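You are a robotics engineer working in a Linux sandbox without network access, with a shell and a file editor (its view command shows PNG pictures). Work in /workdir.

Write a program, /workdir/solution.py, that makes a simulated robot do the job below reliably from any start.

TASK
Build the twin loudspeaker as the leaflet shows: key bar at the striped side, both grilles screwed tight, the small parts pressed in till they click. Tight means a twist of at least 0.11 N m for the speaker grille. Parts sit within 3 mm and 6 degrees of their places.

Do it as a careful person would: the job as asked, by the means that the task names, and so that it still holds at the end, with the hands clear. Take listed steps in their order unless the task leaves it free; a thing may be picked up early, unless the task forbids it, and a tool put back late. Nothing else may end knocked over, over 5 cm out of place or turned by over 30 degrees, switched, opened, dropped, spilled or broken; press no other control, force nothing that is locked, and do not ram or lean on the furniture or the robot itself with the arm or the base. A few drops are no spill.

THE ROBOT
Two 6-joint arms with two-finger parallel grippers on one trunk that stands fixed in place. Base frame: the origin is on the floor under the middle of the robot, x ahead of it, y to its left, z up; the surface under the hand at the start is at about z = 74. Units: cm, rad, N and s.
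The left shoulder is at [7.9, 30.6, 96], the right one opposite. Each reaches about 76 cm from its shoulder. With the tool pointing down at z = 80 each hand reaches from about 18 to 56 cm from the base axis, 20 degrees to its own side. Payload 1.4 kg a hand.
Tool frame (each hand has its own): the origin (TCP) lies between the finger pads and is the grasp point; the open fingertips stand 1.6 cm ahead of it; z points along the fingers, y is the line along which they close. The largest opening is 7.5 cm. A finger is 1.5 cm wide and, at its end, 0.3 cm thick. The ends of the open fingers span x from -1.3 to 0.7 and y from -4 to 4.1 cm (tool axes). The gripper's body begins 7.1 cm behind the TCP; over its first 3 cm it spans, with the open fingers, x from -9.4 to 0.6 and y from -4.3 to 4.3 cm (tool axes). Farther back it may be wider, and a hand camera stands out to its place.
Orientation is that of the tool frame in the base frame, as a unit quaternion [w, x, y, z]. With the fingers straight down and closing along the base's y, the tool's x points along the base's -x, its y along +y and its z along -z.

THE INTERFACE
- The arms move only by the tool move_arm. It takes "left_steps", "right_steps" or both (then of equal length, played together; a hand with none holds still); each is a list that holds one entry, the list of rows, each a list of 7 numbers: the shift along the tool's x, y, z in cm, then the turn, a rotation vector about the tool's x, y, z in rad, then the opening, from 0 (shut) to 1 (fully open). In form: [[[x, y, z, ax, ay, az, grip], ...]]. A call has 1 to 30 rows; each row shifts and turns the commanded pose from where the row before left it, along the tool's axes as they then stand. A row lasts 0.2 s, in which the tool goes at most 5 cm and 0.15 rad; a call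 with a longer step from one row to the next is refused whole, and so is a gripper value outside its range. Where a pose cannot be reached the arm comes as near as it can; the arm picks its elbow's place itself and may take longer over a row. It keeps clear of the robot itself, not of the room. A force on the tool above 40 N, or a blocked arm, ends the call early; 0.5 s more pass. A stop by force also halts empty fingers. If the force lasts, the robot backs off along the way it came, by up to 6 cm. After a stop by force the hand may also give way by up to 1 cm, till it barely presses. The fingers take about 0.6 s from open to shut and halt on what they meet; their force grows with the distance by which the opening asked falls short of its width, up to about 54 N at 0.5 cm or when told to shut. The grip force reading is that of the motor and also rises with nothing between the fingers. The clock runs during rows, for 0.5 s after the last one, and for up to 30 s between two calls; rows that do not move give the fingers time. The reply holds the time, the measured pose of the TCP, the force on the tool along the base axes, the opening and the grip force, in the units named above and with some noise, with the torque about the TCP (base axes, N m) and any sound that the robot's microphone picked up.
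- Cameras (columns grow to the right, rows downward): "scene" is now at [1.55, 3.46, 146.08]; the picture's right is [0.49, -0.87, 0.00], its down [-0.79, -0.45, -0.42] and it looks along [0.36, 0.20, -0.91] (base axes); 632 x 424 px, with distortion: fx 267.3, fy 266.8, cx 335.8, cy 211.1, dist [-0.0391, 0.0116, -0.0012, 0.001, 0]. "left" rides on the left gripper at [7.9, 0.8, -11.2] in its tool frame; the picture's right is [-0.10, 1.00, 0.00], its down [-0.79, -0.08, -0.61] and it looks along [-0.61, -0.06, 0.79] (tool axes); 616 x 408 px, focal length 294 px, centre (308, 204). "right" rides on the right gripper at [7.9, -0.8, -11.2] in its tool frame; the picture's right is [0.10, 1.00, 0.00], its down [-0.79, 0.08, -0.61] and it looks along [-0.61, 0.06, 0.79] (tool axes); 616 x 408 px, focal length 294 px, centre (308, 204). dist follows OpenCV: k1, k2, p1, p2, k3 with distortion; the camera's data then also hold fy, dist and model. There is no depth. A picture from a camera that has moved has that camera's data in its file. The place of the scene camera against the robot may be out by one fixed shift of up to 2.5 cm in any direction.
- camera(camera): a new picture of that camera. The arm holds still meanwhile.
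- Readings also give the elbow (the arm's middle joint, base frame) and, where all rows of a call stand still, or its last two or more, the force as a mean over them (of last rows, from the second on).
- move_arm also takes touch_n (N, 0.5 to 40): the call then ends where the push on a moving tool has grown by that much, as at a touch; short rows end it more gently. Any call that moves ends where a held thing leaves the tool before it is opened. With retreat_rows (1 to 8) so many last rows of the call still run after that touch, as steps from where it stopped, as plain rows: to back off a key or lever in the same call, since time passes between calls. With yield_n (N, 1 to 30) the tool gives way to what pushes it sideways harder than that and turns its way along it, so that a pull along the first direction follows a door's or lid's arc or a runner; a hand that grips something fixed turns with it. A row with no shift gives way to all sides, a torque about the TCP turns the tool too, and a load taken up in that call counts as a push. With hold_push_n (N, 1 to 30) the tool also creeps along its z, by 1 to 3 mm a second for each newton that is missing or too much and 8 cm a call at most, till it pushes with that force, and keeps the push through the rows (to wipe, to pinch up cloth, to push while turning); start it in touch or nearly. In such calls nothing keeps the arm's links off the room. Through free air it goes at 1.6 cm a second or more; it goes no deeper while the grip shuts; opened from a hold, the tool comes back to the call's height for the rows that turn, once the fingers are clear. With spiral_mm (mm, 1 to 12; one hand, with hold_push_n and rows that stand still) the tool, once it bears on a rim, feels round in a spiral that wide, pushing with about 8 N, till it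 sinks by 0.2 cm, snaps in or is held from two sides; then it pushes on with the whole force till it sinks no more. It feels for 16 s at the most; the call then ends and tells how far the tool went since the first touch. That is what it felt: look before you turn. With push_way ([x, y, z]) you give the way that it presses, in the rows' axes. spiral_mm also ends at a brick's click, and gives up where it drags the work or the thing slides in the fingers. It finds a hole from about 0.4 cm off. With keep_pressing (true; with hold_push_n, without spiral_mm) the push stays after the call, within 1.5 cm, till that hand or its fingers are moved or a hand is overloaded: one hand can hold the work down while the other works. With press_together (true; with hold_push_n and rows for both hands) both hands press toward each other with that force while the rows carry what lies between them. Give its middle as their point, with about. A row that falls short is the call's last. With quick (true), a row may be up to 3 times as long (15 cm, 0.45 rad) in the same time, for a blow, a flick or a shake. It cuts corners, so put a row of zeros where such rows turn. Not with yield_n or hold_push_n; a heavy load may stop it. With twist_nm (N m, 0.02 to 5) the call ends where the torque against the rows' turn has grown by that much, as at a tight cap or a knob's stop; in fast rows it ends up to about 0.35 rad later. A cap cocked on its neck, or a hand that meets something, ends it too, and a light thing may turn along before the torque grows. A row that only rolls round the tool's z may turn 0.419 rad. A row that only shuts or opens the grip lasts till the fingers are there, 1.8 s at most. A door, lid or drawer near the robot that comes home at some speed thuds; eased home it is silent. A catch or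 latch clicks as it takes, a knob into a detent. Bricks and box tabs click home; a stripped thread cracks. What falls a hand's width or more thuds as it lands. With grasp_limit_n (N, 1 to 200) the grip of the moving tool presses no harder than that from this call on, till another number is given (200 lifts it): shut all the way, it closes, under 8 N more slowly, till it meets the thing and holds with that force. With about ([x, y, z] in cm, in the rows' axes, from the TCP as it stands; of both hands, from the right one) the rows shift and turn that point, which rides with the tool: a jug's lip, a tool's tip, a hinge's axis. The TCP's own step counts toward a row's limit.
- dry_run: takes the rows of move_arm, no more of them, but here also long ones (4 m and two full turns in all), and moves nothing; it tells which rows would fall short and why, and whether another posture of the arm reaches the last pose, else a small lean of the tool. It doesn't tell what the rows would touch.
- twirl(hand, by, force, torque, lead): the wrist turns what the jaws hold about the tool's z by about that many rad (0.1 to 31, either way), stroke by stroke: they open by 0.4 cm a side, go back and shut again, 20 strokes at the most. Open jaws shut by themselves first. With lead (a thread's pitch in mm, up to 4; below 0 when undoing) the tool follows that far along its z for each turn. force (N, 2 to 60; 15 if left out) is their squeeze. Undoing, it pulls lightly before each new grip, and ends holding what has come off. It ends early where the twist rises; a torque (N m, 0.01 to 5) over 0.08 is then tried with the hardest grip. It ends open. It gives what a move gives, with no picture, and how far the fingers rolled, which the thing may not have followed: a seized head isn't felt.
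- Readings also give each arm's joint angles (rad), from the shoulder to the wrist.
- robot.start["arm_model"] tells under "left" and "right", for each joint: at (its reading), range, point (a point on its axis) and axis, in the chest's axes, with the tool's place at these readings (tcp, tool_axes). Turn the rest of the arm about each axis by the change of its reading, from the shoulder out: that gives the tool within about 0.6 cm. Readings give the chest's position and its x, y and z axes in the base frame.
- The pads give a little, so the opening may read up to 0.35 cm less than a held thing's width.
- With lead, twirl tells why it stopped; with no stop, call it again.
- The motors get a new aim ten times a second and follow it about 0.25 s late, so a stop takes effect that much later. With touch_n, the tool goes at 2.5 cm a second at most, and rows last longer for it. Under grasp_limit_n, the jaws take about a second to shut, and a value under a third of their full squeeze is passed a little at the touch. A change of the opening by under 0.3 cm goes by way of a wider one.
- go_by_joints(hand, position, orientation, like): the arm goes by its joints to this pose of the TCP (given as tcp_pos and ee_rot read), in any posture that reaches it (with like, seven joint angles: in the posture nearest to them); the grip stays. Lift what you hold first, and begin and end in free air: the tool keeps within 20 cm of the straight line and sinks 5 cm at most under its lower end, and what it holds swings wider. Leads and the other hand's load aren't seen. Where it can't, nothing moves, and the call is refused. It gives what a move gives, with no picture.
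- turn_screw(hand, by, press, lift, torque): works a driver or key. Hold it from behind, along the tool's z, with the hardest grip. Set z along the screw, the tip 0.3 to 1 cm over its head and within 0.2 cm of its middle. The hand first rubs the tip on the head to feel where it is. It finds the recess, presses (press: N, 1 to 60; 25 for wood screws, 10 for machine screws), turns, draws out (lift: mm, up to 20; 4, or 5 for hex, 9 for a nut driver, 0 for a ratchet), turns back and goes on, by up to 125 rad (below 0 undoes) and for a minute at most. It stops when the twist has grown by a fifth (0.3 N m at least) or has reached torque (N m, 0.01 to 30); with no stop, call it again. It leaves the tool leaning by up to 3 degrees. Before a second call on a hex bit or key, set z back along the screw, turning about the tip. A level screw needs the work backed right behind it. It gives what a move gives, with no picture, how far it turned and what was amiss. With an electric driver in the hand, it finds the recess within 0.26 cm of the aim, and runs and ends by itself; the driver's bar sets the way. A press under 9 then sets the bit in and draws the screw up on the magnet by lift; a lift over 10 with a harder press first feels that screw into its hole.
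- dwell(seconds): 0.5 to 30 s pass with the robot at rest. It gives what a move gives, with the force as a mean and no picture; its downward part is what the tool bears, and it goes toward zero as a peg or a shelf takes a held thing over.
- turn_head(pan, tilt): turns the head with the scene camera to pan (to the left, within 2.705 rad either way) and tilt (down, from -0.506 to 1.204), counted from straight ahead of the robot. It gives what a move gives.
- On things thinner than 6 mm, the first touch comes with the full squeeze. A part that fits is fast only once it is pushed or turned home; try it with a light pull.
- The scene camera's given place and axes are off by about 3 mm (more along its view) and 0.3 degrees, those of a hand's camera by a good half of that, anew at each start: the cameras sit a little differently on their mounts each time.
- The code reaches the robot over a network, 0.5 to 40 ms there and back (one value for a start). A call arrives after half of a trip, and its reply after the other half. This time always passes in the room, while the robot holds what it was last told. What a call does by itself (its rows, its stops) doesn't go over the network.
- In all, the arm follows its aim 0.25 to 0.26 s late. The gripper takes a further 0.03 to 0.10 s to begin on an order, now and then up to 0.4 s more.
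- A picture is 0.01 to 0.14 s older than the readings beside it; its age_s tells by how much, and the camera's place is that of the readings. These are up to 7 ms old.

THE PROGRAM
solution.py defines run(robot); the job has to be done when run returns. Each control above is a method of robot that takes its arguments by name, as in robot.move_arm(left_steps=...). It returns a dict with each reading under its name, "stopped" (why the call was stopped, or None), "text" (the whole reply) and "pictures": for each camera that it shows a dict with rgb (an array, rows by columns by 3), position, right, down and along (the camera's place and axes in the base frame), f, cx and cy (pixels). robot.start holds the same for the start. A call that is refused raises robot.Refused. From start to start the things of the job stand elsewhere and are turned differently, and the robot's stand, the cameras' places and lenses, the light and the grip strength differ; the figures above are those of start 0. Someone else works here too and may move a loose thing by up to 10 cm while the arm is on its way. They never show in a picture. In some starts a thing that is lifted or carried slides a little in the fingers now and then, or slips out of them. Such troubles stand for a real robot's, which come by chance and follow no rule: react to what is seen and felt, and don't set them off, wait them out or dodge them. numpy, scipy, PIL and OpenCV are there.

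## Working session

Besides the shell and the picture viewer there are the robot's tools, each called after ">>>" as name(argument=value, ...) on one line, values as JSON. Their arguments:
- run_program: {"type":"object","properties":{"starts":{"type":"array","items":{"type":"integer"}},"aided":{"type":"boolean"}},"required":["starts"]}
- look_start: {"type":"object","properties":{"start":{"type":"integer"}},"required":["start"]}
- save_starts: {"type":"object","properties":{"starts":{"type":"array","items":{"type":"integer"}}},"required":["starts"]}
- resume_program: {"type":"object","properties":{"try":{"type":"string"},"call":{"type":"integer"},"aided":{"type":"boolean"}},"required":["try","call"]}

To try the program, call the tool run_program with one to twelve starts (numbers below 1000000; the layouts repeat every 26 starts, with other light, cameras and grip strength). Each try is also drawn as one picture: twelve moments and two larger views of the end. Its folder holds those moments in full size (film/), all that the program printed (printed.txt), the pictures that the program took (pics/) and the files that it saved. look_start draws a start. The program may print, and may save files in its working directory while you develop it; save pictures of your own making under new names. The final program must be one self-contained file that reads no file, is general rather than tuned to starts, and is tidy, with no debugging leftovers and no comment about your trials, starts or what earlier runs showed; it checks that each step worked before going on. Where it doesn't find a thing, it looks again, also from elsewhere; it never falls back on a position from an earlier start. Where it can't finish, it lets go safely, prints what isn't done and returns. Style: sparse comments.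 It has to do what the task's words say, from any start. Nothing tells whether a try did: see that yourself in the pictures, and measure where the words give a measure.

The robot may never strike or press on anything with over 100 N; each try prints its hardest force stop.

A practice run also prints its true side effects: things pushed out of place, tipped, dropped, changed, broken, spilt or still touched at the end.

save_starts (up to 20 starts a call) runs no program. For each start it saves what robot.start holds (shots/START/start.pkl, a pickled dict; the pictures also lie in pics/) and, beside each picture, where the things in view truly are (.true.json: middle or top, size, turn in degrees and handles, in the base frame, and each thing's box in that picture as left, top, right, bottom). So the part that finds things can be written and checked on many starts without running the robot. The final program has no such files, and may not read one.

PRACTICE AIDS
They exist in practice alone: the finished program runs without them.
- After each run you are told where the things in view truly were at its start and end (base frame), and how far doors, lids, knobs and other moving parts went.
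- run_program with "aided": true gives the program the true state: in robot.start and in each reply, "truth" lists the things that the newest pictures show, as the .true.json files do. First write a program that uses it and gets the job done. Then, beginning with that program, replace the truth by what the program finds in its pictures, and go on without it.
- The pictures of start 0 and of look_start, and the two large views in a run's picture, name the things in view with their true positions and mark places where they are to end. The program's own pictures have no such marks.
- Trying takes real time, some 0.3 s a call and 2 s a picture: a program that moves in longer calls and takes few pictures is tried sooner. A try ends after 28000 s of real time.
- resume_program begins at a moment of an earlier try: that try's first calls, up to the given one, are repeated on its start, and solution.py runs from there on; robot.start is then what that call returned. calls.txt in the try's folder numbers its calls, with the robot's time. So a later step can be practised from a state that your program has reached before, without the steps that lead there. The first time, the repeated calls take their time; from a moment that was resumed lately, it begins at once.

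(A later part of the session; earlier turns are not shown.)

```bash
cd /workdir && cat src/l_handle.py
```

```text
# ---------------------------------------------------------------- picking, placing and pressing

STEP, TURN_OPENING, THREAD = 0.13, 6.8, 3 * PI


def say(*words, **options):
    pass


class Handler(Planner):
    def move_to(self, arm, pose, speed=0.5):
        path = arm.line(pose)
        if path is None or not arm.lead(path, speed=speed):
            raise Trouble("the %s arm can't go straight on" % arm.side)

    def recognise(self, view, thing):
        if not (self.confirm(view, thing) if thing.name in SMALL and thing.parent is None else self.observe(view, thing).good):
            raise Lost(thing)

    def see_hosts(self, view, host):
        """Observe the case and what is built into it, up to host."""
        fits = [self.observe(view, t) for t in lineage(host)]
        say("   hosts", fits, [round(f.surprise) for f in fits], end="")
        if max(f.count for f in fits) > 25 and not any(f.good for f in fits) \
                and not any(self.follow(view, t) for t in lineage(host) if t.name in LARGE):
            raise Lost(lineage(host)[0])

    def grasp(self, thing, grip, force):
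        arm, up = grip.arm, way_out(thing.pose.R @ grip.tool.R)
        arm.grip = grip.opening / OPEN
        self.travel(arm, (thing.pose @ grip.tool).shifted(3 * up), True)
        view = arm.view()
        if thing.parent is None:
            self.see_large(view)
        else:
            self.see_hosts(view, thing.parent)
        self.recognise(view, thing)
        point, slack = grip.tool.inv(grip.point), (grip.opening - grip.width) / 2
        if slack < 0.55:
            high = (thing.pose @ grip.tool).shifted(1.2 * up)
            self.move_to(arm, high)
            arm.settle(high, [0.4 * slack, 0.4 * slack, 0.3], point=point, turn=0.02)
            arm.glide(thing.pose(grip.point) + 0.25 * up - arm.tool(point), point)
        else:
            self.move_to(arm, (thing.pose @ grip.tool).shifted(0.35 * up))
        within = 0.07 if thing.kind.size < 4 else 0.12
        for again in range(3):
            arm.settle(thing.pose @ grip.tool, within, point=point, turn=0.02)
            if again < 2:
                self.observe(arm.view(), thing)
                if np.abs(arm.tool(point) - thing.pose(grip.point)).max() < 1.3 * within:
                    break
        miss = arm.tool(point) - thing.pose(grip.point)
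        say("  grip miss", arm.tool.R.T @ miss * 10, end="")
        if norm(miss) > 0.45:
            raise Lost(thing)
        arm.set_grip(0, 6, grasp_limit_n=force)
        say("  width", arm.width, "of", grip.width, arm.reply[arm.side + "_gripper_force"], self.robot.n)
        less, more = (0.65 * grip.width, 0.8) if grip.rough else (0.4, 0.3)
        if not -less < arm.width - grip.width < more or arm.width < 0.1:
            arm.set_grip(grip.opening, 3)
            raise Lost(thing)

    def square_up(self, thing, grip):
        """The pads centre the thing and square it."""
        self.belief.loosen(thing.at, [0.04, 0.15, 0.03, 0.03, 0.015, 0.03 * bool(thing.kind.period)])
        local, way = thing.local, grip.tool.R[:, 1]
        rows = [np.r_[0, 1, 0, np.cross(local.R @ grip.point, [0, 1, 0])]]
        miss = [-local(grip.point)[1]]
        for axis in [UP] + [np.cross(UP, way)] * bool(thing.kind.period):
            rows.append(np.r_[0, 0, 0, np.cross(local.R @ axis, [0, 1, 0])])
            miss.append(-(local.R @ axis)[1])
        self.belief.know(self.belief.rows((thing.at, np.array(rows))), np.array(miss), [0.02, 0.015, 0.01][:len(rows)])

    def pick(self, thing, grip):
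        arm = grip.arm
        self.failed_grips.append((arm, thing.pose @ grip.tool))
        self.grasp(thing, grip, 50 if thing.kind.mass > 0.1 else 25)
        self.failed_grips.pop()
        thing.attach(arm)
        thing.shape, arm.held, arm.hold, arm.load = thing.kind.shape, thing, grip, thing.kind.mass
        if grip.rough:
            self.belief.loosen(thing.at, [0.2, 0.1, 0.2, 0.02, 0.02, 0.02])
            self.belief.loosen_along(thing.at, np.r_[0, 0, 0, 0.25 * arm.tool.R[2] * bool(thing.kind.period)])
            grip.width = min(arm.width, *(g[2] for g in thing.kind.grips))
        else:
            self.square_up(thing, grip)
        arm.glide(1.2 * UP, thing.local.p)
        self.belief.loosen(thing.at, [0.03, 0.005, 0.03, 0.005, 0.03, 0.005])

    def let_go(self, arm, opening, host=None, push=0.0):
        """Ease off to a light push, open, and draw up."""
        if arm.held:
            arm.unload(host)
        arm.bear(push, [0, 0, TIP])
        arm.set_grip(opening, 3)
        arm.glide(1.2 * way_out(arm.tool.R), [0, 0, TIP])
        self.rise(arm, 1.5)

    def look_held(self, arm, host=None):
        """Look at the held thing, which may have slid between the pads, and at where it goes. Tells whether all is well."""
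        view, thing = arm.view(), arm.held
        if host is None:
            self.see_large(view)
        else:
            self.see_hosts(view, host)
        others = self.covers(view, thing.centre, thing.kind.radius, thing)
        fit, kept = thing.sight(view, others, 0.35), self.belief.P.copy()
        if not fit.good or fit.match < 0.75 or fit.surprise > 15:
            for across, swing in ((0.06, 0.12), (0.4, 0.25))[:1 if fit.good else 2]:
                self.belief.loosen(thing.at, [across, 0.01, across, 0.01, swing, 0.01])
                self.belief.loosen_along(thing.at, 0.4 * arm.tool.R[2] * [1, 0, 1])
                slid = thing.sight(view, others)
                if slid.good and slid.match > max(fit.match + 0.15, 0.55 if fit.good else 0.48):
                    say("   SLID", fit, end="")
                    fit = slid
                    break
            else:
                self.belief.P = kept
        if fit.good:
            thing.accept(view, fit)
        shown, whole = (view.outline(thing.shape, thing.pose, behind)[3].sum() for behind in (others, ()))
        say("   held", fit, "%.0f" % fit.surprise, thing.local.p, np.degrees(rotv(thing.pose.R)), "" if fit.good else "shown %.0f/%.0f" % (shown, whole), self.robot.n)
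        return fit.good or shown < 0.65 * whole

    def carry(self, arm, goal, height, host=None):
        """Bring the held thing to a height over its goal, and look."""
        obstacles = self.obstacles()
        pts, room = self.carried_points(arm)
        tool = goal @ arm.held.local.inv
        while height < 8 and self.clearance(tool.shifted(height * UP)(pts), room, obstacles) < 0.9:
            height += 0.5
        q = arm.joints(tool, 0.0)
        if q is None:
            raise Trouble("out of reach")
        self.travel(arm, self.raised(arm, q, height), True)
        self.look_held(arm, host)

    def set_down(self, arm, place):
        grip, thing = arm.hold, arm.held
        self.carry(arm, place.pose, 2.0)
        foot, level = thing.local(thing.kind.centre * [1, 1, 0]), place.pose @ thing.local.inv
        pts, room = arm.points(grip.width)
        for share in np.linspace(0, 1, 5):
            R = rotm(share * (place.pose @ grip.tool).minus(level)[3:]) @ level.R
            tool = Pose(level(foot) - R @ foot, R)
            tool.p[2] += TABLE - tool(thing.local(thing.kind.hull))[:, 2].min() if share else 0
            spare = (tool(pts)[:, 2] - room).min() - TABLE
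            if spare > -0.12:
                break
        tool.p[2] += max(-spare - 0.1, 0)
        self.move_to(arm, tool.shifted(0.5 * UP))
        arm.settle(tool.shifted(0.3 * UP), [0.4, 0.4, 0.15], point=foot, turn=0.012)
        arm.glide((tool(foot)[2] - arm.tool(foot)[2] - 0.3) * UP, foot)
        say('  set down', (arm.tool(foot) - tool(foot)) * 10, np.degrees(rotv(thing.pose.R @ place.pose.R.T)))
        self.let_go(arm, place.opening)
        turn = wrap(heading(thing.pose.R @ grip.tool.R) - heading(place.pose.R @ grip.tool.R))
        thing.put(thing.kind.resting(*thing.centre[:2], rz(turn) @ place.pose.R), 0.3)
        self.recognise(arm.view(), thing)

    def rake(self, thing):
        """Draw a part that is too far off for a safe grip nearer. On its side the hand reaches furthest."""
        def tool():
            top = np.r_[thing.centre[:2], thing.pose(thing.kind.hull)[:, 2].max()]
            return Pose(top + depth * ahead - R @ tip, R)

        arm, obstacles = min(self.arms, key=lambda a: bearing(a, thing.centre)[1]), self.obstacles(thing)
        azimuth = bearing(arm, thing.centre)[0]
        ahead = rz(azimuth)[:, 0]
        for depth, pitch, side in product(np.arange(0.5 * thing.kind.radius, -thing.kind.radius, -0.25), np.arange(0.8, 1.3, 0.03), (1, -1)):
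            R, tip = stance(azimuth, pitch) @ rz(side * PI / 2), np.array([0.05, -0.28 * side, TIP])
            if arm.joints(tool(), 0.06) is not None and self.hand_gap(arm, tool(), 0, obstacles) > 0.3:
                break
        else:
            raise Trouble("the %s is out of reach" % thing.name)
        room = [h for h in range(7) if self.hand_gap(arm, tool().shifted(-h * ahead), 0, obstacles, False) < 0.3] + [7]
        say("rake", thing, "depth %.1f pitch %.0f" % (depth, np.degrees(pitch)), side, room[0])
        arm.grip = 0.0
        self.travel(arm, tool().shifted(3 * UP), True)
        self.confirm(arm.view(), thing)
        self.move_to(arm, tool().shifted(0.8 * UP))
        arm.settle(tool().shifted(0.5 * UP), [0.15, 0.15, 0.2], point=tip, turn=0.03)
        arm.glide(tool()(tip) - arm.tool(tip) - 0.6 * UP, tip)
        say("  on top", arm.tool(tip) - tool()(tip), arm.force, self.robot.n)
        self.move_to(arm, tool().shifted(-(room[0] - 1) * ahead - 1.2 * UP), 0.15)
        say("  drawn", arm.tool(tip) - tool()(tip), arm.force, self.robot.n)
        self.rise(arm, 4)
        arm.set_grip(OPEN)
        thing.put(thing.pose.shifted(-(room[0] - 1) * ahead), 1.0)

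    def look_past(self, arm, over, host):
        """A large part hides where it goes, so hold it aside, to the left and right, and look."""
        pts, room = self.carried_points(arm)
        for side in (2.5, -2.5):
            for back in (3.5, 2.0, 0.0):
                pose = over.shifted(side * over.R[:, 1] + back * unit(over.R[:, 0] * [1, 1, 0]))
                if arm.line(pose) and self.clearance(pose(pts), room, self.obstacles()) > 0.6:
                    self.move_to(arm, pose)
                    self.look_held(arm, host)
                    break

    def lay_in(self, arm, host, local):
        """Lead a plate corner first into its seat, up against both walls, and lay it down."""
        def spot(height, inset):
            return host.pose(local(corner + [-side * inset, inset, height]))

        def tool(pose, height, inset):
            return (host.pose @ pose @ thing.local.inv).shifted(spot(height, inset) - spot(0, 0))

        thing = arm.held
        for side in (1, -1, 1, -1):
            corner = np.array([10.94 * side, -5.44, 0])
            tipped = local @ Pose(corner, rotm([0.046, 0.023 * side, 0])) @ Pose(-corner)
            for again in range(2):
                point, q = thing.local(corner), arm.joints(tool(tipped, 0.33, -0.11), 0.0)
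                if q is None:
                    raise Trouble("out of reach")
                q[SMOOTH] += np.linalg.solve(arm.leverage(q, point)[:3, SMOOTH], spot(1.0, 0.25) - spot(0.33, -0.11))
                if not again:
                    self.move_to(arm, arm.model(q)[0], 0.25)
                arm.settle(arm.model(q)[0], [0.1, 0.1, 0.15], point=point, turn=np.array([0.01, 0.01, 0.007]))
                if not again and not self.look_held(arm, host):
                    raise Trouble("the %s has shifted in the fingers" % thing.name)
            for height, inset in ((0.33, 0.25), (0.33, -0.28), (-0.05, -0.28)):
                arm.glide(spot(height, inset) - thing.pose(corner), point)
                say("  corner", (local.inv(host.pose.inv(thing.pose(corner))) - corner) * [-10 * side, 10, 10], np.degrees((host.pose.inv @ thing.pose).minus(local)[3:]), self.robot.n)
            self.move_to(arm, tool(local, -0.1, -0.15), 0.15)
            arm.bear(2, thing.local.p)
            off = (host.pose.inv @ thing.pose).minus(local)
            say("  laid", off[:3] * 10, np.degrees(off[3:]), arm.force, self.robot.n)
            if off[2] + 10.94 * abs(off[4]) + 5.44 * abs(off[3]) < 0.38:
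                return
            self.move_to(arm, tool(local, 1.4, 0), 0.25)
            host.stir(0.1, 0.008)
            self.look_held(arm, host)
        raise Trouble("the %s doesn't go in" % thing.name)

    def enter(self, arm, place, seat, local):
        """Lead the held thing into its seat as far as the fingers let it."""
        thing, host, clicks = arm.held, seat.host, arm.clicks

        def goal(height):
            return (host.pose @ local @ thing.local.inv).shifted(height * UP)

        def miss():
            return thing.pose.minus(host.pose @ local)

        def gone_in(force):
            """The readings run ahead of the hand by 0.3 mm for each newton that it presses."""
            return arm.clicks > clicks or miss()[2] < seat.depth - min(0.35, 0.5 * (seat.depth - max(low, 0.15 * bool(seat.press)))) - 0.03 * force

        self.carry(arm, host.pose @ local, seat.depth + 1.5, host)
        if norm(thing.local.inv.minus(arm.hold.tool) * [1, 1, 1, 4, 4, 4]) > 0.6:
            arm.hold.tool = thing.local.inv
            anew = self.place(arm.hold, host.pose @ local, self.obstacles(thing), seat.short + 0.1)
            if anew is None or pitch_of(goal(0).R) > seat.lean + 0.4:
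                raise Trouble("the %s has shifted in the fingers" % thing.name)
            place.short, place.opening = anew.short, anew.opening
        if thing.name in LARGE:
            self.look_past(arm, goal(seat.depth + 0.9), host)
            return self.lay_in(arm, host, local)
        low = max(seat.depth - 0.75, place.short - 0.15)
        fine, lean = np.clip(0.7 * seat.play, 0.05, 0.1), 0.022 if thing.kind.size < 4.5 else 0.012
        turn = np.array([lean, lean, np.clip(0.5 * seat.play / thing.kind.radius, 0.005, 0.02) if thing.kind.period else 0.1])
        self.move_to(arm, goal(seat.depth + 0.6))
        away = unit((place.pose.p - arm.tool(arm.mount.p)) * [1, 1, 0])
        for aside in np.outer([0, 0, -0.12, 0.12, -0.24, 0.24], away):
            for again in range(3):
                arm.settle(goal(seat.depth + 0.25).shifted(aside), [fine, fine, 0.11], point=thing.local.p, turn=turn)
                if again < 2:
                    seen = self.look_held(arm, host)
                    if again and not seen:
                        raise Trouble("the %s has shifted in the fingers" % thing.name)
                    if seen and np.abs(miss()[:2] - aside[:2]).max() < 1.2 * fine and (np.abs(miss()[3:]) < 1.3 * turn).all():
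                        break
            say("  aligned", miss()[:3] * 10, np.degrees(miss()[3:]), self.robot.n)
            arm.glide(low * UP + aside - miss()[:3], thing.local.p)
            say("  lowered", miss()[:3] * 10, np.degrees(miss()[3:]), "to", low * 10, self.robot.n)
            for force in (0, 4, 7) if seat.press else (0, 3.5):
                if force:
                    arm.bear(force, thing.local.p)
                    say("  urged", force, miss()[:3] * 10, self.robot.n)
                inside = place.short > seat.depth - 0.3 or gone_in(force)
                if inside:
                    break
            else:
                arm.bear(0.5, thing.local.p)
                self.belief.loosen(thing.at, [0.03, 0.005, 0.03, 0.005, 0.005, 0.005])
                lineage(host)[0].stir(0.04, 0.003)
                self.look_held(arm, host)
                inside = gone_in(2)
            if inside:
                if miss()[2] > place.short + 0.9:
                    self.move_to(arm, goal(place.short + 0.3).shifted(miss()[:3] * [0.5, 0.5, 0]), 0.15)
                if low > place.short and miss()[2] > place.short + 0.1 * bool(force):
                    arm.glide((place.short - 0.2 - miss()[2]) * UP, thing.local.p)
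                    say("  down", miss()[:3] * 10, np.degrees(miss()[3:]), self.robot.n)
                return
            if seat.play < 0.1 and 0 < miss()[2] - seat.depth < 0.4:
                self.belief.loosen_along(thing.at, 0.15 * unit(thing.local.p - arm.mount.p))
                self.belief.know((thing.errors() - carried(host.pose.p, thing.pose.p) @ host.errors())[2:3],
                                 [seat.depth - miss()[2]], [0.05])
            say("  blocked", miss()[:3] * 10, np.degrees(miss()[3:]), self.robot.n)
            arm.glide((seat.depth + 0.35 - miss()[2]) * UP, thing.local.p)
        raise Trouble("the %s doesn't go in" % thing.name)

    def insert(self, arm, place, seat):
        """Leave the held thing in its seat: a grille with a first turn, a part that clicks in pushed as far as the fingers go."""
        thing, clicks = arm.held, arm.clicks
        thing.home = seat.host.pose.inv @ place.pose
        self.enter(arm, place, seat, thing.home)
        for force in (3,) if not seat.press or place.short > 0.05 else (6, 12, 18):
            if arm.clicks == clicks:
                arm.bear(force, thing.local.p)
                say("  bore", force, thing.pose.minus(seat.host.pose @ thing.home)[:3] * 10, arm.force, self.robot.n)
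        if seat.thread:
            thing.turned = self.stroke(arm, thing, 1, most=9)[0]
        elif arm.clicks > clicks:
            self.let_go(arm, place.opening, seat.host, 3.0)
        else:
            if seat.press and thing.pose.minus(seat.pose)[2] < 0.25:
                arm.bear(0, thing.local.p)
                arm.glide(0.15 * UP, thing.local.p)
            self.let_go(arm, place.opening, seat.host)
        thing.clicked = arm.clicks > clicks
        thing.shape = SEATED.get(thing.name, thing.shape)

    def make_fast(self, arm, thing, seat):
        """Screw or press home a part that lies in its seat, and check it."""
        if seat.thread:
            arm = self.screw(thing, seat)
        for again in range(3 * bool(seat.press)):
            if not thing.clicked:
                self.check_seated(arm, thing, seat, 0.6 * seat.depth)
            elif again:
                break
            arm = self.press(thing, seat)
        if seat.press and not thing.clicked:
            raise Trouble("the %s doesn't click" % thing.name)
        self.check_seated(arm, thing, seat)

    def locate(self, thing):
        """Pin down a part on the case by looking from several sides."""
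        eyes, good = [], 0
        self.belief.reset(thing.at, [0.4, 0.4, 0.5, 0.15, 0.15, 0.15 * bool(thing.kind.period) + 0.01])
        while good < 3:
            view = len(eyes) < 5 and self.look_at(thing.centre, 16 + thing.kind.size / 2, eyes, thing)
            if not view:
                raise Lost(thing)
            eyes.append(view.cam.p)
            self.see_hosts(view, thing.parent)
            if not good:
                others, matches, starts = self.covers(view, thing.centre, thing.kind.radius, thing), [], (thing.local, thing.home)
                for thing.local in starts:
                    matches.append(thing.sight(view, others).match)
                thing.local = starts[np.argmax(matches)]
            fit = self.observe(view, thing, 0.5)
            good += fit.good
            say("  locate", fit, thing.local.p, np.degrees(rotv(thing.local.R)), self.robot.n)

    @staticmethod
    def in_line(thing, proud, local=None):
        local = local or thing.local
        off = local.minus(thing.home)
        angle = norm(off[3:]) if thing.kind.period else local.tilt
        return norm(off[:2]) < 0.25 and off[2] < 0.22 + proud and angle < 0.085 + 0.12 / thing.kind.size + 0.2 * proud

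    def check_seated(self, arm, thing, seat, proud=0.0):
        """See that a part lies in its seat, or in line with it and so much higher at the most."""
        view, fits, local = arm.view() if arm else self.look_at(thing.centre, 20, thing=thing), [], thing.home
        if view is None:
            raise Lost(thing)
        swing = 1 / thing.kind.radius if thing.kind.period else 0.01
        snug = [0.6 * seat.play, 0.6 * seat.play, 0.04 + 0.4 * proud, 0.008 + 0.03 * proud, 0.008 + 0.03 * proud, 0.6 * seat.play * swing]
        lineage(seat.host)[0].stir(0.08, 0.006)
        self.see_hosts(view, seat.host)
        thing.local = local.shifted((0.4 * proud - seat.thread) * UP)
        for sigma in ([0.3, 0.3, 0.4, 0.08, 0.08, 0.3 * swing], snug):
            self.belief.reset(thing.at, sigma)
            fits.append(thing.sight(view, self.covers(view, thing.centre, thing.kind.radius, thing), 0.4))
        say("  seated?", fits, [round(f.surprise) for f in fits], [((seat.host.pose.inv @ f.pose).minus(local) * [10, 10, 10, 57, 57, 57]).round(1) for f in fits], self.robot.n)
        seen = seat.host.pose.inv @ fits[0].pose
        if thing.clicked or fits[1].good and fits[0].match - fits[1].match < (0.12 if self.in_line(thing, proud, seen) else 0.03):
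            return thing.accept(view, fits[1]) if proud and fits[1].good else None
        if fits[0].good:
            thing.local = seen
        self.locate(thing)
        if not self.in_line(thing, proud):
            raise Trouble("the %s sits askew" % thing.name)

    def press(self, thing, seat):
        """Push a part home with the fingertips."""
        height, span = seat.press
        spot, obstacles, options = thing.pose([0, 0, height]), self.obstacles(thing), []
        for arm in self.arms:
            for turn in (heading(arm.tool.R), *(bearing(arm, spot)[0] + np.array(TURNS))):
                for pitch in (0.08, 0.17, 0.32, 0.46, 0.6):
                    point = np.array([np.interp(pitch, [0.08, 0.25], [0.07, 0.45]), 0, 1.54])
                    R = stance(turn, pitch)
                    tool = Pose(spot - R @ point, R)
                    cost = self.strain(arm, tool) + 0.3 * norm(tool.minus(arm.tool)[3:]) + (arm not in self.unparked)
                    options.append((cost, arm, tool, point))
        for cost, arm, tool, point in sorted(options, key=lambda o: o[0]):
            if cost < np.inf and self.hand_gap(arm, tool.shifted(-0.2 * UP), span, obstacles) > 0.1:
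                break
        else:
            raise Trouble("no way to press the " + thing.name)
        arm.grip, clicks = span / OPEN, arm.clicks - thing.clicked
        if norm(tool.minus(arm.tool) * [1, 1, 0.5, 5, 5, 5]) > 3:
            self.travel(arm, tool.shifted(2.5 * UP), True)
            view = arm.view()
            self.see_hosts(view, seat.host)
            self.observe(view, thing)
        else:
            arm.set_grip(span, 3)
        tool = Pose(thing.pose([0, 0, height]) - tool.R @ point, tool.R)
        self.move_to(arm, tool.shifted(0.6 * UP))
        arm.settle(tool.shifted(0.4 * UP), [0.08, 0.08, 0.2], point=point, turn=0.03)
        arm.glide(tool(point) - arm.tool(point) - 0.35 * UP, point)
        for force in (2, 7, 13, 20, 27):
            if arm.clicks <= clicks or force <= (13 if thing.clicked else 7):
                low = seat.pose([0, 0, height])[2] - arm.tool(point)[2]
                if force == 7 and low < -0.2:
                    arm.glide((low - 0.3) * UP, point)
                arm.bear(force, point)
                say("  pressed", force, (arm.tool(point) - seat.pose([0, 0, height])) * 10, arm.force, self.robot.n)
        arm.bear(0, point)
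        arm.grip = 3 / OPEN
        self.rise(arm, 2.5)
        thing.clicked = arm.clicks > clicks
        return arm

    def sweep(self, arm, tool, thing, way, obstacles):
        """Readings that turn the tool about a grille's axis, clockwise for way 1, as far as the hand is free."""
        axis, out = thing.pose.p, []
        for angle in np.arange(20) * STEP:
            pose = Pose(axis, rz(-way * angle)) @ Pose(-axis) @ tool
            q = arm.joints(pose, 0.06)
            if q is None or out and self.hand_gap(arm, pose, TURN_OPENING, obstacles) < 0.12:
                break
            out.append(q)
        return out

    def turning_grip(self, thing, way):
        point, _, width, reach = thing.kind.grips[0]
        spot, obstacles, best = thing.pose(point), self.obstacles(thing), (np.inf, None)
        for arm in self.arms:
            for pitch in (0, 0.17, 0.32):
                for turn in np.arange(-2.0, 2.01, STEP):
                    R = stance(bearing(arm, spot)[0] + turn, pitch)
                    tool = Pose(spot - R @ [0.05 + 0.25 * np.sin(pitch), 0, reach], R)
                    cost = 0.4 * self.strain(arm, tool) + 3 * pitch + 0.3 * (arm not in self.unparked)
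                    if cost - 20 * STEP < best[0] and self.hand_gap(arm, tool, TURN_OPENING, obstacles) > 0.17:
                        steps = len(self.sweep(arm, tool, thing, way, obstacles))
                        if steps > 3 and cost - steps * STEP < best[0]:
                            best = cost - steps * STEP, Grip(arm, thing.pose.inv @ tool, point, width, 0)
        if best[1] is None:
            raise Trouble("no room to turn the grille")
        best[1].opening = TURN_OPENING
        return best[1]

    def stroke(self, arm, thing, way, fine=False, most=20):
        """Turn the gripped grille, and let go. Tells how far it went and whether it has come tight."""
        path, point = self.sweep(arm, arm.tool, thing, way, self.obstacles(thing))[:most], arm.tool.inv(thing.centre)
        aims = [arm.neutral(b) + np.clip((b - a) / np.radians(0.1), -1, 1) * arm.friction(b) + arm.spring(b, -3 * (1 + way) / 2 * UP, point)
                for a, b in zip(path, path[1:])]
        done, tight, twists = 0, False, thing.twists
        while done < len(aims) and not tight:
            leg = aims[done:done + (1 if fine else 3)]
            done += len(leg)
            if not arm.play(leg, speed=0.4):
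                break
            twists.append(way * arm.twist)
            extra = np.array(twists[-3:]) - np.median(twists[:-3] or twists)
            tight = way > 0 and len(twists) > 5 and (extra.min() > 0.1 and extra.mean() > 0.15 or extra[1:].min() > 0.26)
        say("  stroke %.0f" % np.degrees(done * STEP), np.array(twists[-12:]), arm.width, self.robot.n)
        self.let_go(arm, TURN_OPENING, self.named("baffle")[0])
        self.named("case")[0].stir(*((0.25, 0.03) if tight else (0.06, 0.005)))
        return done * STEP, tight

    def screw(self, thing, seat):
        """Turn a grille on its collar till its twist rises. The pads slip before the case turns. Tells the last hand at it."""
        stalls = 0
        while thing.turned < THREAD + 5 and stalls < 2:
            thing.local = thing.home.shifted(-seat.thread * min(thing.turned / THREAD, 1) * UP)
            self.belief.reset(thing.at, [0.06, 0.06, 0.06, 0.01, 0.01, 0.001])
            grip = self.turning_grip(thing, 1)
            self.grasp(thing, grip, 13 if thing.turned < THREAD + 1.2 and not stalls else 19)
            more, tight = self.stroke(grip.arm, thing, 1, fine=thing.turned > THREAD - 2.6)
            thing.turned += max(more, STEP)
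            say("  turned %.0f" % np.degrees(thing.turned), tight)
            if tight and thing.turned > THREAD - 1.5:
                return grip.arm
            stalls += tight
        thing.turned = min(thing.turned, THREAD) + 1
        while thing.turned > 0:
            grip = self.turning_grip(thing, -1)
            self.grasp(thing, grip, 25)
            thing.turned -= max(self.stroke(grip.arm, thing, -1)[0], STEP)
        thing.local, thing.turned, thing.twists = thing.home, 0.0, []
        raise Trouble("the grille's thread hasn't taken")
```

>>> run_program(starts=[9,12,18,22], aided=true)

```text
start 9: the program ran to its end; ended at 353 s after 175 calls; force stops 0; side effects: none; picture: runs/042_start9/film.png
truly, at the start (base frame, cm): speaker case middle [57.0, 14.8, 76.5], turned 0.0 degrees; battery pack middle [68.4, 47.3, 74.9], turned -63.0 degrees; amplifier board middle [47.3, 51.7, 74.7], turned 67.0 degrees; damping pad middle [65.3, 57.4, 75.0], turned -124.0 degrees; damping pad middle [29.9, 55.0, 75.0], turned 13.0 degrees; baffle plate middle [42.3, 33.2, 74.7], turned 33.0 degrees; speaker driver middle [35.2, 3.6, 75.5], turned -30.0 degrees; speaker driver middle [77.1, -8.5, 75.5], turned -32.0 degrees; radio module middle [46.5, -11.0, 74.9], turned -66.0 degrees; push rivet middle [41.2, -3.6, 75.0], turned -141.0 degrees; push rivet middle [26.1, -1.0, 75.0], turned 35.0 degrees; push rivet middle [27.8, -26.9, 75.0], turned -50.0 degrees; push rivet middle [42.7, 6.8, 75.0], turned -14.0 degrees; speaker grille middle [36.1, -17.1, 74.6], turned 172.0 degrees; speaker grille middle [39.4, -35.5, 74.6], turned -167.0 degrees; tweeter middle [65.6, -1.2, 75.1], turned 82.0 degrees
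truly, at the end (base frame, cm): speaker case middle [57.0, 14.8, 76.5], turned 0.0 degrees; battery pack middle [68.4, 47.3, 74.9], turned -63.0 degrees; amplifier board middle [47.3, 51.7, 74.7], turned 67.0 degrees; damping pad middle [65.3, 57.4, 75.0], turned -124.0 degrees; baffle plate middle [42.3, 33.2, 74.7], turned 33.0 degrees; speaker driver middle [35.2, 3.6, 75.5], turned -30.0 degrees; speaker driver middle [80.2, -9.7, 75.5], turned -147.0 degrees; radio module middle [46.5, -11.0, 74.9], turned -66.0 degrees; push rivet middle [41.2, -3.6, 75.0], turned -141.0 degrees; push rivet middle [26.1, -1.0, 75.0], turned 35.0 degrees; push rivet middle [27.8, -26.9, 75.0], turned -50.0 degrees; push rivet middle [42.7, 6.8, 75.0], turned -14.0 degrees; speaker grille middle [36.1, -17.1, 74.6], turned 172.0 degrees; speaker grille middle [39.4, -35.5, 74.6], turned -167.0 degrees; tweeter middle [65.6, -1.2, 75.1], turned 82.0 degrees; bass tube middle [55.6, -24.6, 75.7], turned -71.0 degrees
4 pitch 70.3 tip 4.78 [-4.4 -0.2  9.4]
cam 7 1.74 pitch 70.3 tip 4.77 [-6.1  0.5 11.2]
cam 8 1.71 pitch 70.4 tip 4.77 [-8.   0.6 14.7]
cam 9 1.70 pitch 70.4 tip 4.76 [-7.8  0.8 15.9]
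cam 10 1.66 pitch 70.4 tip 4.73 [-9.1  1.4 18.2]
cam 11 1.66 pitch 70.4 tip 4.72 [-10.5   1.   19. ]
FAR driver at 77.1, -9.1 74.08091716740275 81
cost 13.258617406832355 (np.float64(9.284199948446158), True, np.float64(4.124756315404582))
shift driver at 77.1, -9.1 right pitch 61 [ 50. -34.  74.] tilt 0
  grip miss [ 0.12 -1.02 -0.78]  width 0.0 of 4.124756315404582 2.4 91
Traceback (most recent call last):
  File "solution.py", line 2329, in pick
    self.grasp(thing, grip, 50 if thing.kind.mass > 0.1 else 25)
    ~~~~~~~~~~^^^^^^^^^^^^^^^^^^^^^^^^^^^^^^^^^^^^^^^^^^^^^^^^^^
  File "solution.py", line 2313, in grasp
    raise Lost(thing)
<run_path>.Lost: driver at 77.1, -9.1
search ['driver'] [75.  -9.  74.8] 4.68
  rethink driver [ 80.36 -10.31] 0 1 m0.76 margin 33 of 59 ['0.76/0.58'] [('driver', 62)]
  rethink driver [ 80.35 -10.26] 0 1 m0.71 margin 41 of 65 ['0.71/0.56'] [('driver', 180)]
  rethink driver [ 80.33 -10.28] 0 1 m0.73 margin 35 of 69 ['0.73/0.58'] [('driver', 69)]
  rethink driver [ 80.31 -10.29] 0 1 m0.74 margin 37 of 69 ['0.74/0.59'] [('driver', 69)]
search ['driver'] [30.  18.  74.8] 4.78
search ['driver'] [ 72.  -42.   74.8] 4.66
  rethink driver [ 79.85 -10.75] 0 1 m0.75 margin 19 of 25 ['0.75/0.38'] [('driver', 66)]
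search ['driver'] [ 27.  -42.   74.8] 4.01
search ['driver'] [33.  72.  74.8] 4.01
search ['driver'] [27.  39.  74.8] 3.65
search ['driver'] [54.  75.  74.8] 3.47
search ['driver'] [69.  72.  74.8] 3.28
search ['driver'] [78.  54.  74.8] 3.18
search ['driver'] [48.  24.  74.8] 2.95
search ['driver'] [30.   9.  74.8] 2.57
search ['driver'] [75.  63.  74.8] 2.57
search ['driver'] [ 78.  -36.   74.8] 2.44
search ['driver'] [ 54.  -48.   74.8] 2.42
search ['driver'] [ 30.  -48.   74.8] 1.98
search ['driver'] [54.   3.  74.8] 1.90
search ['driver'] [54.   3.  74.8] 0.72
search ['driver'] [ 24.  -18.   74.8] 0.72
search ['driver'] [ 42.  -18.   74.8] 0.72
search ['driver'] [ 57.  -33.   74.8] 0.72
search ['driver'] [ 84.  -36.   74.8] 0.72
search ['driver'] [ 48.  -45.   74.8] 0.72
search ['driver'] [ 30.  -48.   74.8] 0.72
search ['driver'] [ 24.  -48.   74.8] 0.72
search ['driver'] [ 24.  -36.   74.8] 0.72
TRUTH [('speaker ', [35.2, 3.6, 75.5], -30.0, 0), ('speaker ', [80.2, -9.7, 75.5], -147.0, 0)]
== state end after call 175 real 355 s, cpu 48

start 12: the program ran to its end; ended at 250 s after 113 calls; force stops 0; side effects: none; picture: runs/042_start12/film.png
truly, at the start (base frame, cm): speaker case middle [54.7, 5.9, 76.5], turned 107.0 degrees; battery pack middle [35.7, 7.5, 74.9], turned 141.0 degrees; amplifier board middle [54.1, 38.2, 74.7], turned -38.0 degrees; damping pad middle [41.5, 16.5, 75.0], turned 121.0 degrees; damping pad middle [51.6, 23.0, 75.0], turned 77.0 degrees; baffle plate middle [35.7, 41.3, 74.7], turned 70.0 degrees; speaker driver middle [36.4, -20.1, 75.5], turned 43.0 degrees; speaker driver middle [29.7, -5.0, 75.5], turned 50.0 degrees; radio module middle [77.7, -34.1, 74.7], turned 137.0 degrees; push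 rivet middle [45.6, -21.5, 75.0], turned 25.0 degrees; push rivet middle [35.4, -40.6, 75.0], turned -140.0 degrees; push rivet middle [65.0, -18.7, 75.0], turned -135.0 degrees; push rivet middle [62.0, -11.0, 75.0], turned 153.0 degrees; speaker grille middle [43.5, -29.3, 74.6], turned 131.0 degrees; speaker grille middle [56.5, -47.0, 74.6], turned 143.0 degrees; tweeter middle [27.9, -33.1, 75.1], turned 142.0 degrees
truly, at the end (base frame, cm): speaker case middle [54.7, 5.9, 76.5], turned 107.0 degrees; battery pack middle [35.7, 7.5, 74.9], turned 141.0 degrees; amplifier board middle [54.1, 38.2, 74.7], turned -38.0 degrees; damping pad middle [41.5, 16.5, 75.0], turned 121.0 degrees; damping pad middle [51.6, 23.0, 75.0], turned 77.0 degrees; baffle plate middle [35.7, 41.3, 74.7], turned 70.0 degrees; speaker driver middle [36.4, -20.1, 75.5], turned 43.0 degrees; speaker driver middle [29.7, -5.0, 75.5], turned 50.0 degrees; radio module middle [82.0, -34.0, 74.6], turned 138.0 degrees; push rivet middle [45.6, -21.5, 75.0], turned 25.0 degrees; push rivet middle [35.4, -40.6, 75.0], turned -140.0 degrees; speaker grille middle [43.5, -29.3, 74.6], turned 131.0 degrees; speaker grille middle [56.5, -47.0, 74.6], turned 143.0 degrees; tweeter middle [27.9, -33.1, 75.1], turned 142.0 degrees; bass tube middle [43.7, -41.7, 75.7], turned 172.0 degrees; red button middle [41.9, -37.2, 74.8], turned -64.0 degrees

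  rethink rivet [ 35.29 -40.73] 0 1 m0.67 margin 10 of 34 ['0.67/0.82'] [('rivet', 70)]
  rethink red [ 41.75 -37.34] 0 2 m0.77 margin 21 of 58 ['0.78/0.63', '0.77/0.45'] [('red', 65)]
  rethink rivet [ 35.29 -40.74] 0 2 m0.69 margin 21 of 58 ['0.68/0.82', '0.70/0.03'] [('white', 0)]
  rethink radio [ 77.39 -34.18] 0 1 m0.68 margin 32 of 43 ['0.68/0.38'] [('radio', 180)]
  rethink tweeter [ 28.   -33.15] 0 1 m0.80 margin 14 of 53 ['0.80/0.57'] [('tweeter', 68)]
[leaflet at 81.4, -2.0, case at 54.9, 5.7, rack at 54.1, -20.2, baffle at 36.4, 41.1, pad at 51.8, 22.9, amplifier at 54.6, 37.7, battery at 35.9, 7.4, driver at 29.7, -5.1, pad at 41.7, 16.4, white at 38.5, -1.8, driver at 36.3, -20.2, rivet at 45.6, -21.7, rivet at 64.9, -19.0, rivet at 62.1, -11.3, grille at 56.3, -47.2, yellow at 48.7, -38.0, knob at 56.2, -33.6, grille at 43.5, -29.5, tube at 43.7, -41.9, red at 41.7, -37.4, rivet at 35.3, -40.8, radio at 77.5, -34.2, tweeter at 28.0, -33.1]
== state inspected after call 68 real 184 s, cpu 48
cam 1 2.20 pitch 71.0 tip 5.43 [-0.6  0.2  1.9]
cam 2 1.85 pitch 70.5 tip 4.96 [-0.5  0.8  1.8]
cam 3 1.79 pitch 70.8 tip 4.96 [-2.6  1.9  5.6]
cam 4 1.78 pitch 70.8 tip 4.97 [-2.7  2.   5.5]
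cam 5 1.78 pitch 70.8 tip 4.97 [-3.3  2.   7.4]
cam 6 1.74 pitch 70.9 tip 4.96 [-3.6  2.5  9.6]
cam 7 1.73 pitch 71.0 tip 4.95 [-4.6  2.8 11.7]
cam 8 1.70 pitch 70.9 tip 4.91 [-5.1  3.4 13.8]
cam 9 1.69 pitch 71.0 tip 4.92 [-6.5  4.2 16.3]
cam 10 1.67 pitch 71.0 tip 4.90 [-7.3  5.9 17.7]
cam 11 1.66 pitch 71.0 tip 4.89 [-7.6  4.7 18.3]
FAR radio at 77.5, -34.2 71.58459064134276 86
cost 10.552036179769797 (np.float64(7.8809113106759305), True, np.float64(2.696768279005542))
shift radio at 77.5, -34.2 right pitch 57 [ 42. -52.  74.] tilt 0
  grip miss [-1.01 -0.1   0.21]  width 0.0 of 2.696768279005542 30.7 101
Traceback (most recent call last):
  File "solution.py", line 2329, in pick
    self.grasp(thing, grip, 50 if thing.kind.mass > 0.1 else 25)
    ~~~~~~~~~~^^^^^^^^^^^^^^^^^^^^^^^^^^^^^^^^^^^^^^^^^^^^^^^^^^
  File "solution.py", line 2313, in grasp
    raise Lost(thing)
<run_path>.Lost: radio at 77.5, -34.2
search ['radio'] [ 78.  -33.   74.8] 5.13
search ['radio'] [ 66.  -33.   74.8] 1.22
  rethink radio [ 81.62 -34.25] 38 1 m0.66 margin 15 of 15 ['0.66/0.41'] []
  rethink radio [ 81.6  -34.59] 37 2 m0.53 margin 16 of 29 ['0.66/0.41', '0.44/0.60'] [('white', 62)]
TRUTH [('radio mo', [82.0, -34.0, 74.6], 138.0, 37)]
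== state end after call 113 real 259 s, cpu 54

start 18: the program ran to its end; ended at 488 s after 183 calls; force stops 3, the hardest at 40 N; side effects: none; picture: runs/042_start18/film.png
truly, at the start (base frame, cm): speaker case middle [54.7, 17.1, 76.5], turned -93.0 degrees; amplifier board middle [63.1, 34.2, 74.7], turned 104.0 degrees; damping pad middle [77.5, 40.6, 75.0], turned 54.0 degrees; damping pad middle [56.5, 37.7, 75.0], turned 86.0 degrees; baffle plate middle [36.3, 37.9, 74.7], turned -82.0 degrees; speaker driver middle [64.1, -36.0, 75.5], turned -154.0 degrees; speaker driver middle [42.7, -8.0, 75.5], turned -103.0 degrees; radio module middle [40.6, -29.6, 74.7], turned 116.0 degrees; push rivet middle [62.4, -18.0, 75.0], turned 144.0 degrees; push rivet middle [42.6, 21.3, 75.0], turned -64.0 degrees; push rivet middle [34.0, 19.5, 75.0], turned 11.0 degrees; push rivet middle [38.8, -0.9, 75.0], turned -70.0 degrees; speaker grille middle [44.7, -17.6, 74.6], turned 92.0 degrees; speaker grille middle [48.7, -34.4, 74.6], turned 180.0 degrees; tweeter middle [65.0, -4.9, 75.1], turned 170.0 degrees; bass tube middle [65.4, 5.5, 75.7], turned -57.0 degrees
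truly, at the end (base frame, cm): speaker case middle [54.7, 17.1, 76.5], turned -93.0 degrees; amplifier board middle [63.1, 34.2, 74.7], turned 104.0 degrees; damping pad middle [77.5, 40.6, 75.0], turned 54.0 degrees; damping pad middle [56.5, 37.7, 75.0], turned 86.0 degrees; baffle plate middle [36.3, 37.9, 74.7], turned -82.0 degrees; speaker driver middle [64.1, -36.0, 75.5], turned -154.0 degrees; speaker driver middle [42.7, -8.0, 75.5], turned -103.0 degrees; radio module middle [40.6, -29.6, 74.7], turned 116.0 degrees; push rivet middle [62.4, -18.0, 75.0], turned 144.0 degrees; push rivet middle [37.8, 13.1, 74.7], turned -69.0 degrees; push rivet middle [34.0, 19.5, 75.0], turned 11.0 degrees; push rivet middle [38.8, -0.9, 75.0], turned -70.0 degrees; speaker grille middle [44.7, -17.6, 74.6], turned 92.0 degrees; speaker grille middle [48.7, -34.4, 74.6], turned 180.0 degrees; tweeter middle [65.0, -4.9, 75.1], turned 170.0 degrees; bass tube middle [65.4, 5.5, 75.7], turned -57.0 degrees
aceback (most recent call last):
  File "solution.py", line 2288, in grasp
    self.recognise(view, thing)
    ~~~~~~~~~~~~~~^^^^^^^^^^^^^
  File "solution.py", line 2269, in recognise
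    raise Lost(thing)
<run_path>.Lost: pad at 76.4, 41.0
search ['pad'] [75.  42.  74.8] 4.92
  #180 move_arm stopped in row 3 (left hand): the force on the tool passed its limit at 40 N (the readings are from after the stop); the commanded pose is now the measured one
  #182 go_by_joints stopped (left hand): the force on the tool passed its limit at 40 N (the readings are from after the stop); the commanded pose is now the measured one
  #183 move_arm stopped in row 6 (left hand): the force on the tool passed its limit at 40 N (the readings are from after the stop); the commanded pose is now the measured one
Traceback (most recent call last):
  File "solution.py", line 3146, in run
    c,g,p=W.staging(t);print('cost',c,g and (g.cost,g.rough,g.width));W.shift(t,g,p)
                                                                      ~~~~~~~^^^^^^^
  File "solution.py", line 2893, in shift
    self.pick(thing, grip)
    ~~~~~~~~~^^^^^^^^^^^^^
  File "solution.py", line 2329, in pick
    self.grasp(thing, grip, 50 if thing.kind.mass > 0.1 else 25)
    ~~~~~~~~~~^^^^^^^^^^^^^^^^^^^^^^^^^^^^^^^^^^^^^^^^^^^^^^^^^^
  File "solution.py", line 2288, in grasp
    self.recognise(view, thing)
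    ~~~~~~~~~~~~~~^^^^^^^^^^^^^
  File "solution.py", line 2269, in recognise
    raise Lost(thing)
<run_path>.Lost: pad at 76.4, 41.0

During handling of the above exception, another exception occurred:

Traceback (most recent call last):
  File "solution.py", line 3149, in run
    except (Lost,Trouble): traceback.print_exc(-2);W.recover(t)
                                                   ~~~~~~~~~^^^
  File "solution.py", line 2865, in recover
    self.search([lost.name], lost.centre)
    ~~~~~~~~~~~^^^^^^^^^^^^^^^^^^^^^^^^^^
  File "solution.py", line 2813, in search
    self.sweep_table(names, 1.0, norm(CELLS - spot) < 16)
    ~~~~~~~~~~~~~~~~^^^^^^^^^^^^^^^^^^^^^^^^^^^^^^^^^^^^^
  File "solution.py", line 2797, in sweep_table
    view = self.look_at(point, 26, eyes)
  File "solution.py", line 1760, in look_at
    self.travel(best[1], best[2])
    ~~~~~~~~~~~^^^^^^^^^^^^^^^^^^
  File "solution.py", line 1718, in travel
    raise Trouble("the %s arm was stopped on its way" % arm.side)
<run_path>.Trouble: the left arm was stopped on its way
== state failed after call 183 real 467 s, cpu 115

start 22: the program ran to its end; ended at 477 s after 206 calls; force stops 0; side effects: none; picture: runs/042_start22/film.png
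truly, at the start (base frame, cm): speaker case middle [54.0, 10.0, 76.5], turned -104.0 degrees; battery pack middle [54.8, 54.0, 74.9], turned -13.0 degrees; amplifier board middle [70.3, 21.9, 74.7], turned 107.0 degrees; damping pad middle [74.7, 38.0, 75.0], turned 129.0 degrees; damping pad middle [37.3, 35.7, 75.0], turned 52.0 degrees; baffle plate middle [47.0, 35.5, 74.7], turned -89.0 degrees; speaker driver middle [41.9, -12.0, 75.5], turned -91.0 degrees; speaker driver middle [35.8, 12.8, 75.5], turned 134.0 degrees; radio module middle [67.8, -8.3, 74.7], turned 166.0 degrees; push rivet middle [71.7, -1.9, 75.0], turned -148.0 degrees; push rivet middle [49.7, -29.7, 75.0], turned 58.0 degrees; push rivet middle [43.7, -31.1, 75.0], turned -43.0 degrees; push rivet middle [48.0, -24.6, 75.0], turned -85.0 degrees; speaker grille middle [37.5, -28.5, 74.6], turned -166.0 degrees; speaker grille middle [43.0, -41.1, 74.6], turned -162.0 degrees; tweeter middle [40.8, -5.1, 75.1], turned 130.0 degrees
truly, at the end (base frame, cm): speaker case middle [54.0, 10.0, 76.5], turned -104.0 degrees; battery pack middle [54.8, 54.0, 74.9], turned -13.0 degrees; amplifier board middle [70.3, 21.9, 74.7], turned 107.0 degrees; damping pad middle [74.7, 38.0, 75.0], turned 129.0 degrees; damping pad middle [37.3, 35.7, 75.0], turned 52.0 degrees; baffle plate middle [47.0, 35.5, 74.7], turned -89.0 degrees; speaker driver middle [41.9, -12.0, 75.5], turned -91.0 degrees; speaker driver middle [35.8, 12.8, 75.5], turned 134.0 degrees; radio module middle [67.8, -8.3, 74.7], turned 166.0 degrees; push rivet middle [71.7, -1.9, 75.0], turned -148.0 degrees; push rivet middle [49.7, -29.7, 75.0], turned 58.0 degrees; push rivet middle [43.7, -31.1, 75.0], turned -43.0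 degrees; push rivet middle [48.0, -24.6, 75.0], turned -85.0 degrees; speaker grille middle [37.5, -28.5, 74.6], turned -166.0 degrees; speaker grille middle [43.0, -41.1, 74.6], turned -162.0 degrees; tweeter middle [40.8, -5.1, 75.1], turned 130.0 degrees
hink radio [67.97 -8.77] 0 1 m0.78 margin 66 of 93 ['0.78/0.59'] [('radio', 30)]
  rethink yellow [67.55  8.55] 0 1 m0.74 margin 11 of 27 ['0.74/0.71'] [('yellow', 64)]
  rethink rivet [72.08 -2.4 ] 0 1 m0.77 margin 8 of 18 ['0.77/0.37'] [('knob', 0)]
  rethink rivet [57.19 -1.4 ] 93 1 m0.35 margin 5 of 5 ['0.35/0.08'] [('yellow', 90)]
  rethink rivet [57.63  0.4 ] 71 1 m0.35 margin 4 of 4 ['0.35/0.10'] [('red', 64)]
  rethink rivet [58.32  3.22] 90 1 m0.39 margin 6 of 7 ['0.39/0.29'] [('rivet', 180)]
  rethink rivet [59.37  6.27] 72 1 m0.37 margin 4 of 4 ['0.37/0.12'] [('yellow', 64)]
  rethink rivet [58.82  9.06] 90 1 m0.64 margin 3 of 6 ['0.64/0.84'] [('rivet', 180)]
  rethink battery [60.64 -9.1 ] 180 1 m0.62 margin 16 of 21 ['0.62/0.22'] [('red', 64)]
  rethink radio [67.3  -8.95] 0 2 m0.69 margin 102 of 153 ['0.78/0.59', '0.61/0.55'] [('radio', 38)]
  rethink yellow [66.84  8.14] 0 2 m0.69 margin 23 of 73 ['0.74/0.71', '0.66/0.78'] [('yellow', 67)]
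  rethink rivet [71.03 -2.65] 0 2 m0.79 margin 7 of 21 ['0.77/0.37', '0.90/-0.00'] [('knob', 0)]
  rethink amplifier [70.05 21.37] 0 1 m0.51 margin 41 of 67 ['0.51/0.43'] [('amplifier', 180)]
  rethink amplifier [70.04 21.28] 0 1 m0.46 margin 154 of 154 ['0.46/0.56'] []
TRUTH [('push riv', [71.7, -1.9, 75.0], -148.0, 0), ('push riv', [49.7, -29.7, 75.0], 58.0, 0), ('push riv', [43.7, -31.1, 75.0], -43.0, 0), ('push riv', [48.0, -24.6, 75.0], -85.0, 0)]
FAR pad at 74.5, 37.1 68.88767743178923 193
cost 5.276471076434349 (np.float64(2.7212338983736983), True, np.float64(5.4610963532697205))
shift pad at 74.5, 37.1 left pitch 54 [40. 56. 74.] tilt 0
Traceback (most recent call last):
  File "solution.py", line 2288, in grasp
    self.recognise(view, thing)
    ~~~~~~~~~~~~~~^^^^^^^^^^^^^
  File "solution.py", line 2269, in recognise
    raise Lost(thing)
<run_path>.Lost: pad at 74.5, 37.1
search ['pad'] [75.  36.  74.8] 5.36
  rethink amplifier [69.93 21.17] 0 1 m0.51 margin 157 of 157 ['0.51/0.49'] []
  rethink pad [74.47 37.12] 0 1 m0.80 margin 24 of 83 ['0.80/0.51'] [('pad', 82)]
  rethink amplifier [70.05 21.02] 0 2 m0.46 margin 195 of 195 ['0.51/0.49', '0.36/0.42'] []
  rethink pad [74.58 37.09] 0 2 m0.80 margin 42 of 155 ['0.80/0.51', '0.79/0.79'] [('pad', 85)]
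  rethink amplifier [69.99 21.23] 0 3 m0.48 margin 330 of 330 ['0.51/0.49', '0.36/0.41', '0.52/0.48'] []
TRUTH [('damping ', [74.7, 38.0, 75.0], 129.0, 0), ('damping ', [37.3, 35.7, 75.0], 52.0, 0)]
== state end after call 206 real 523 s, cpu 150
```

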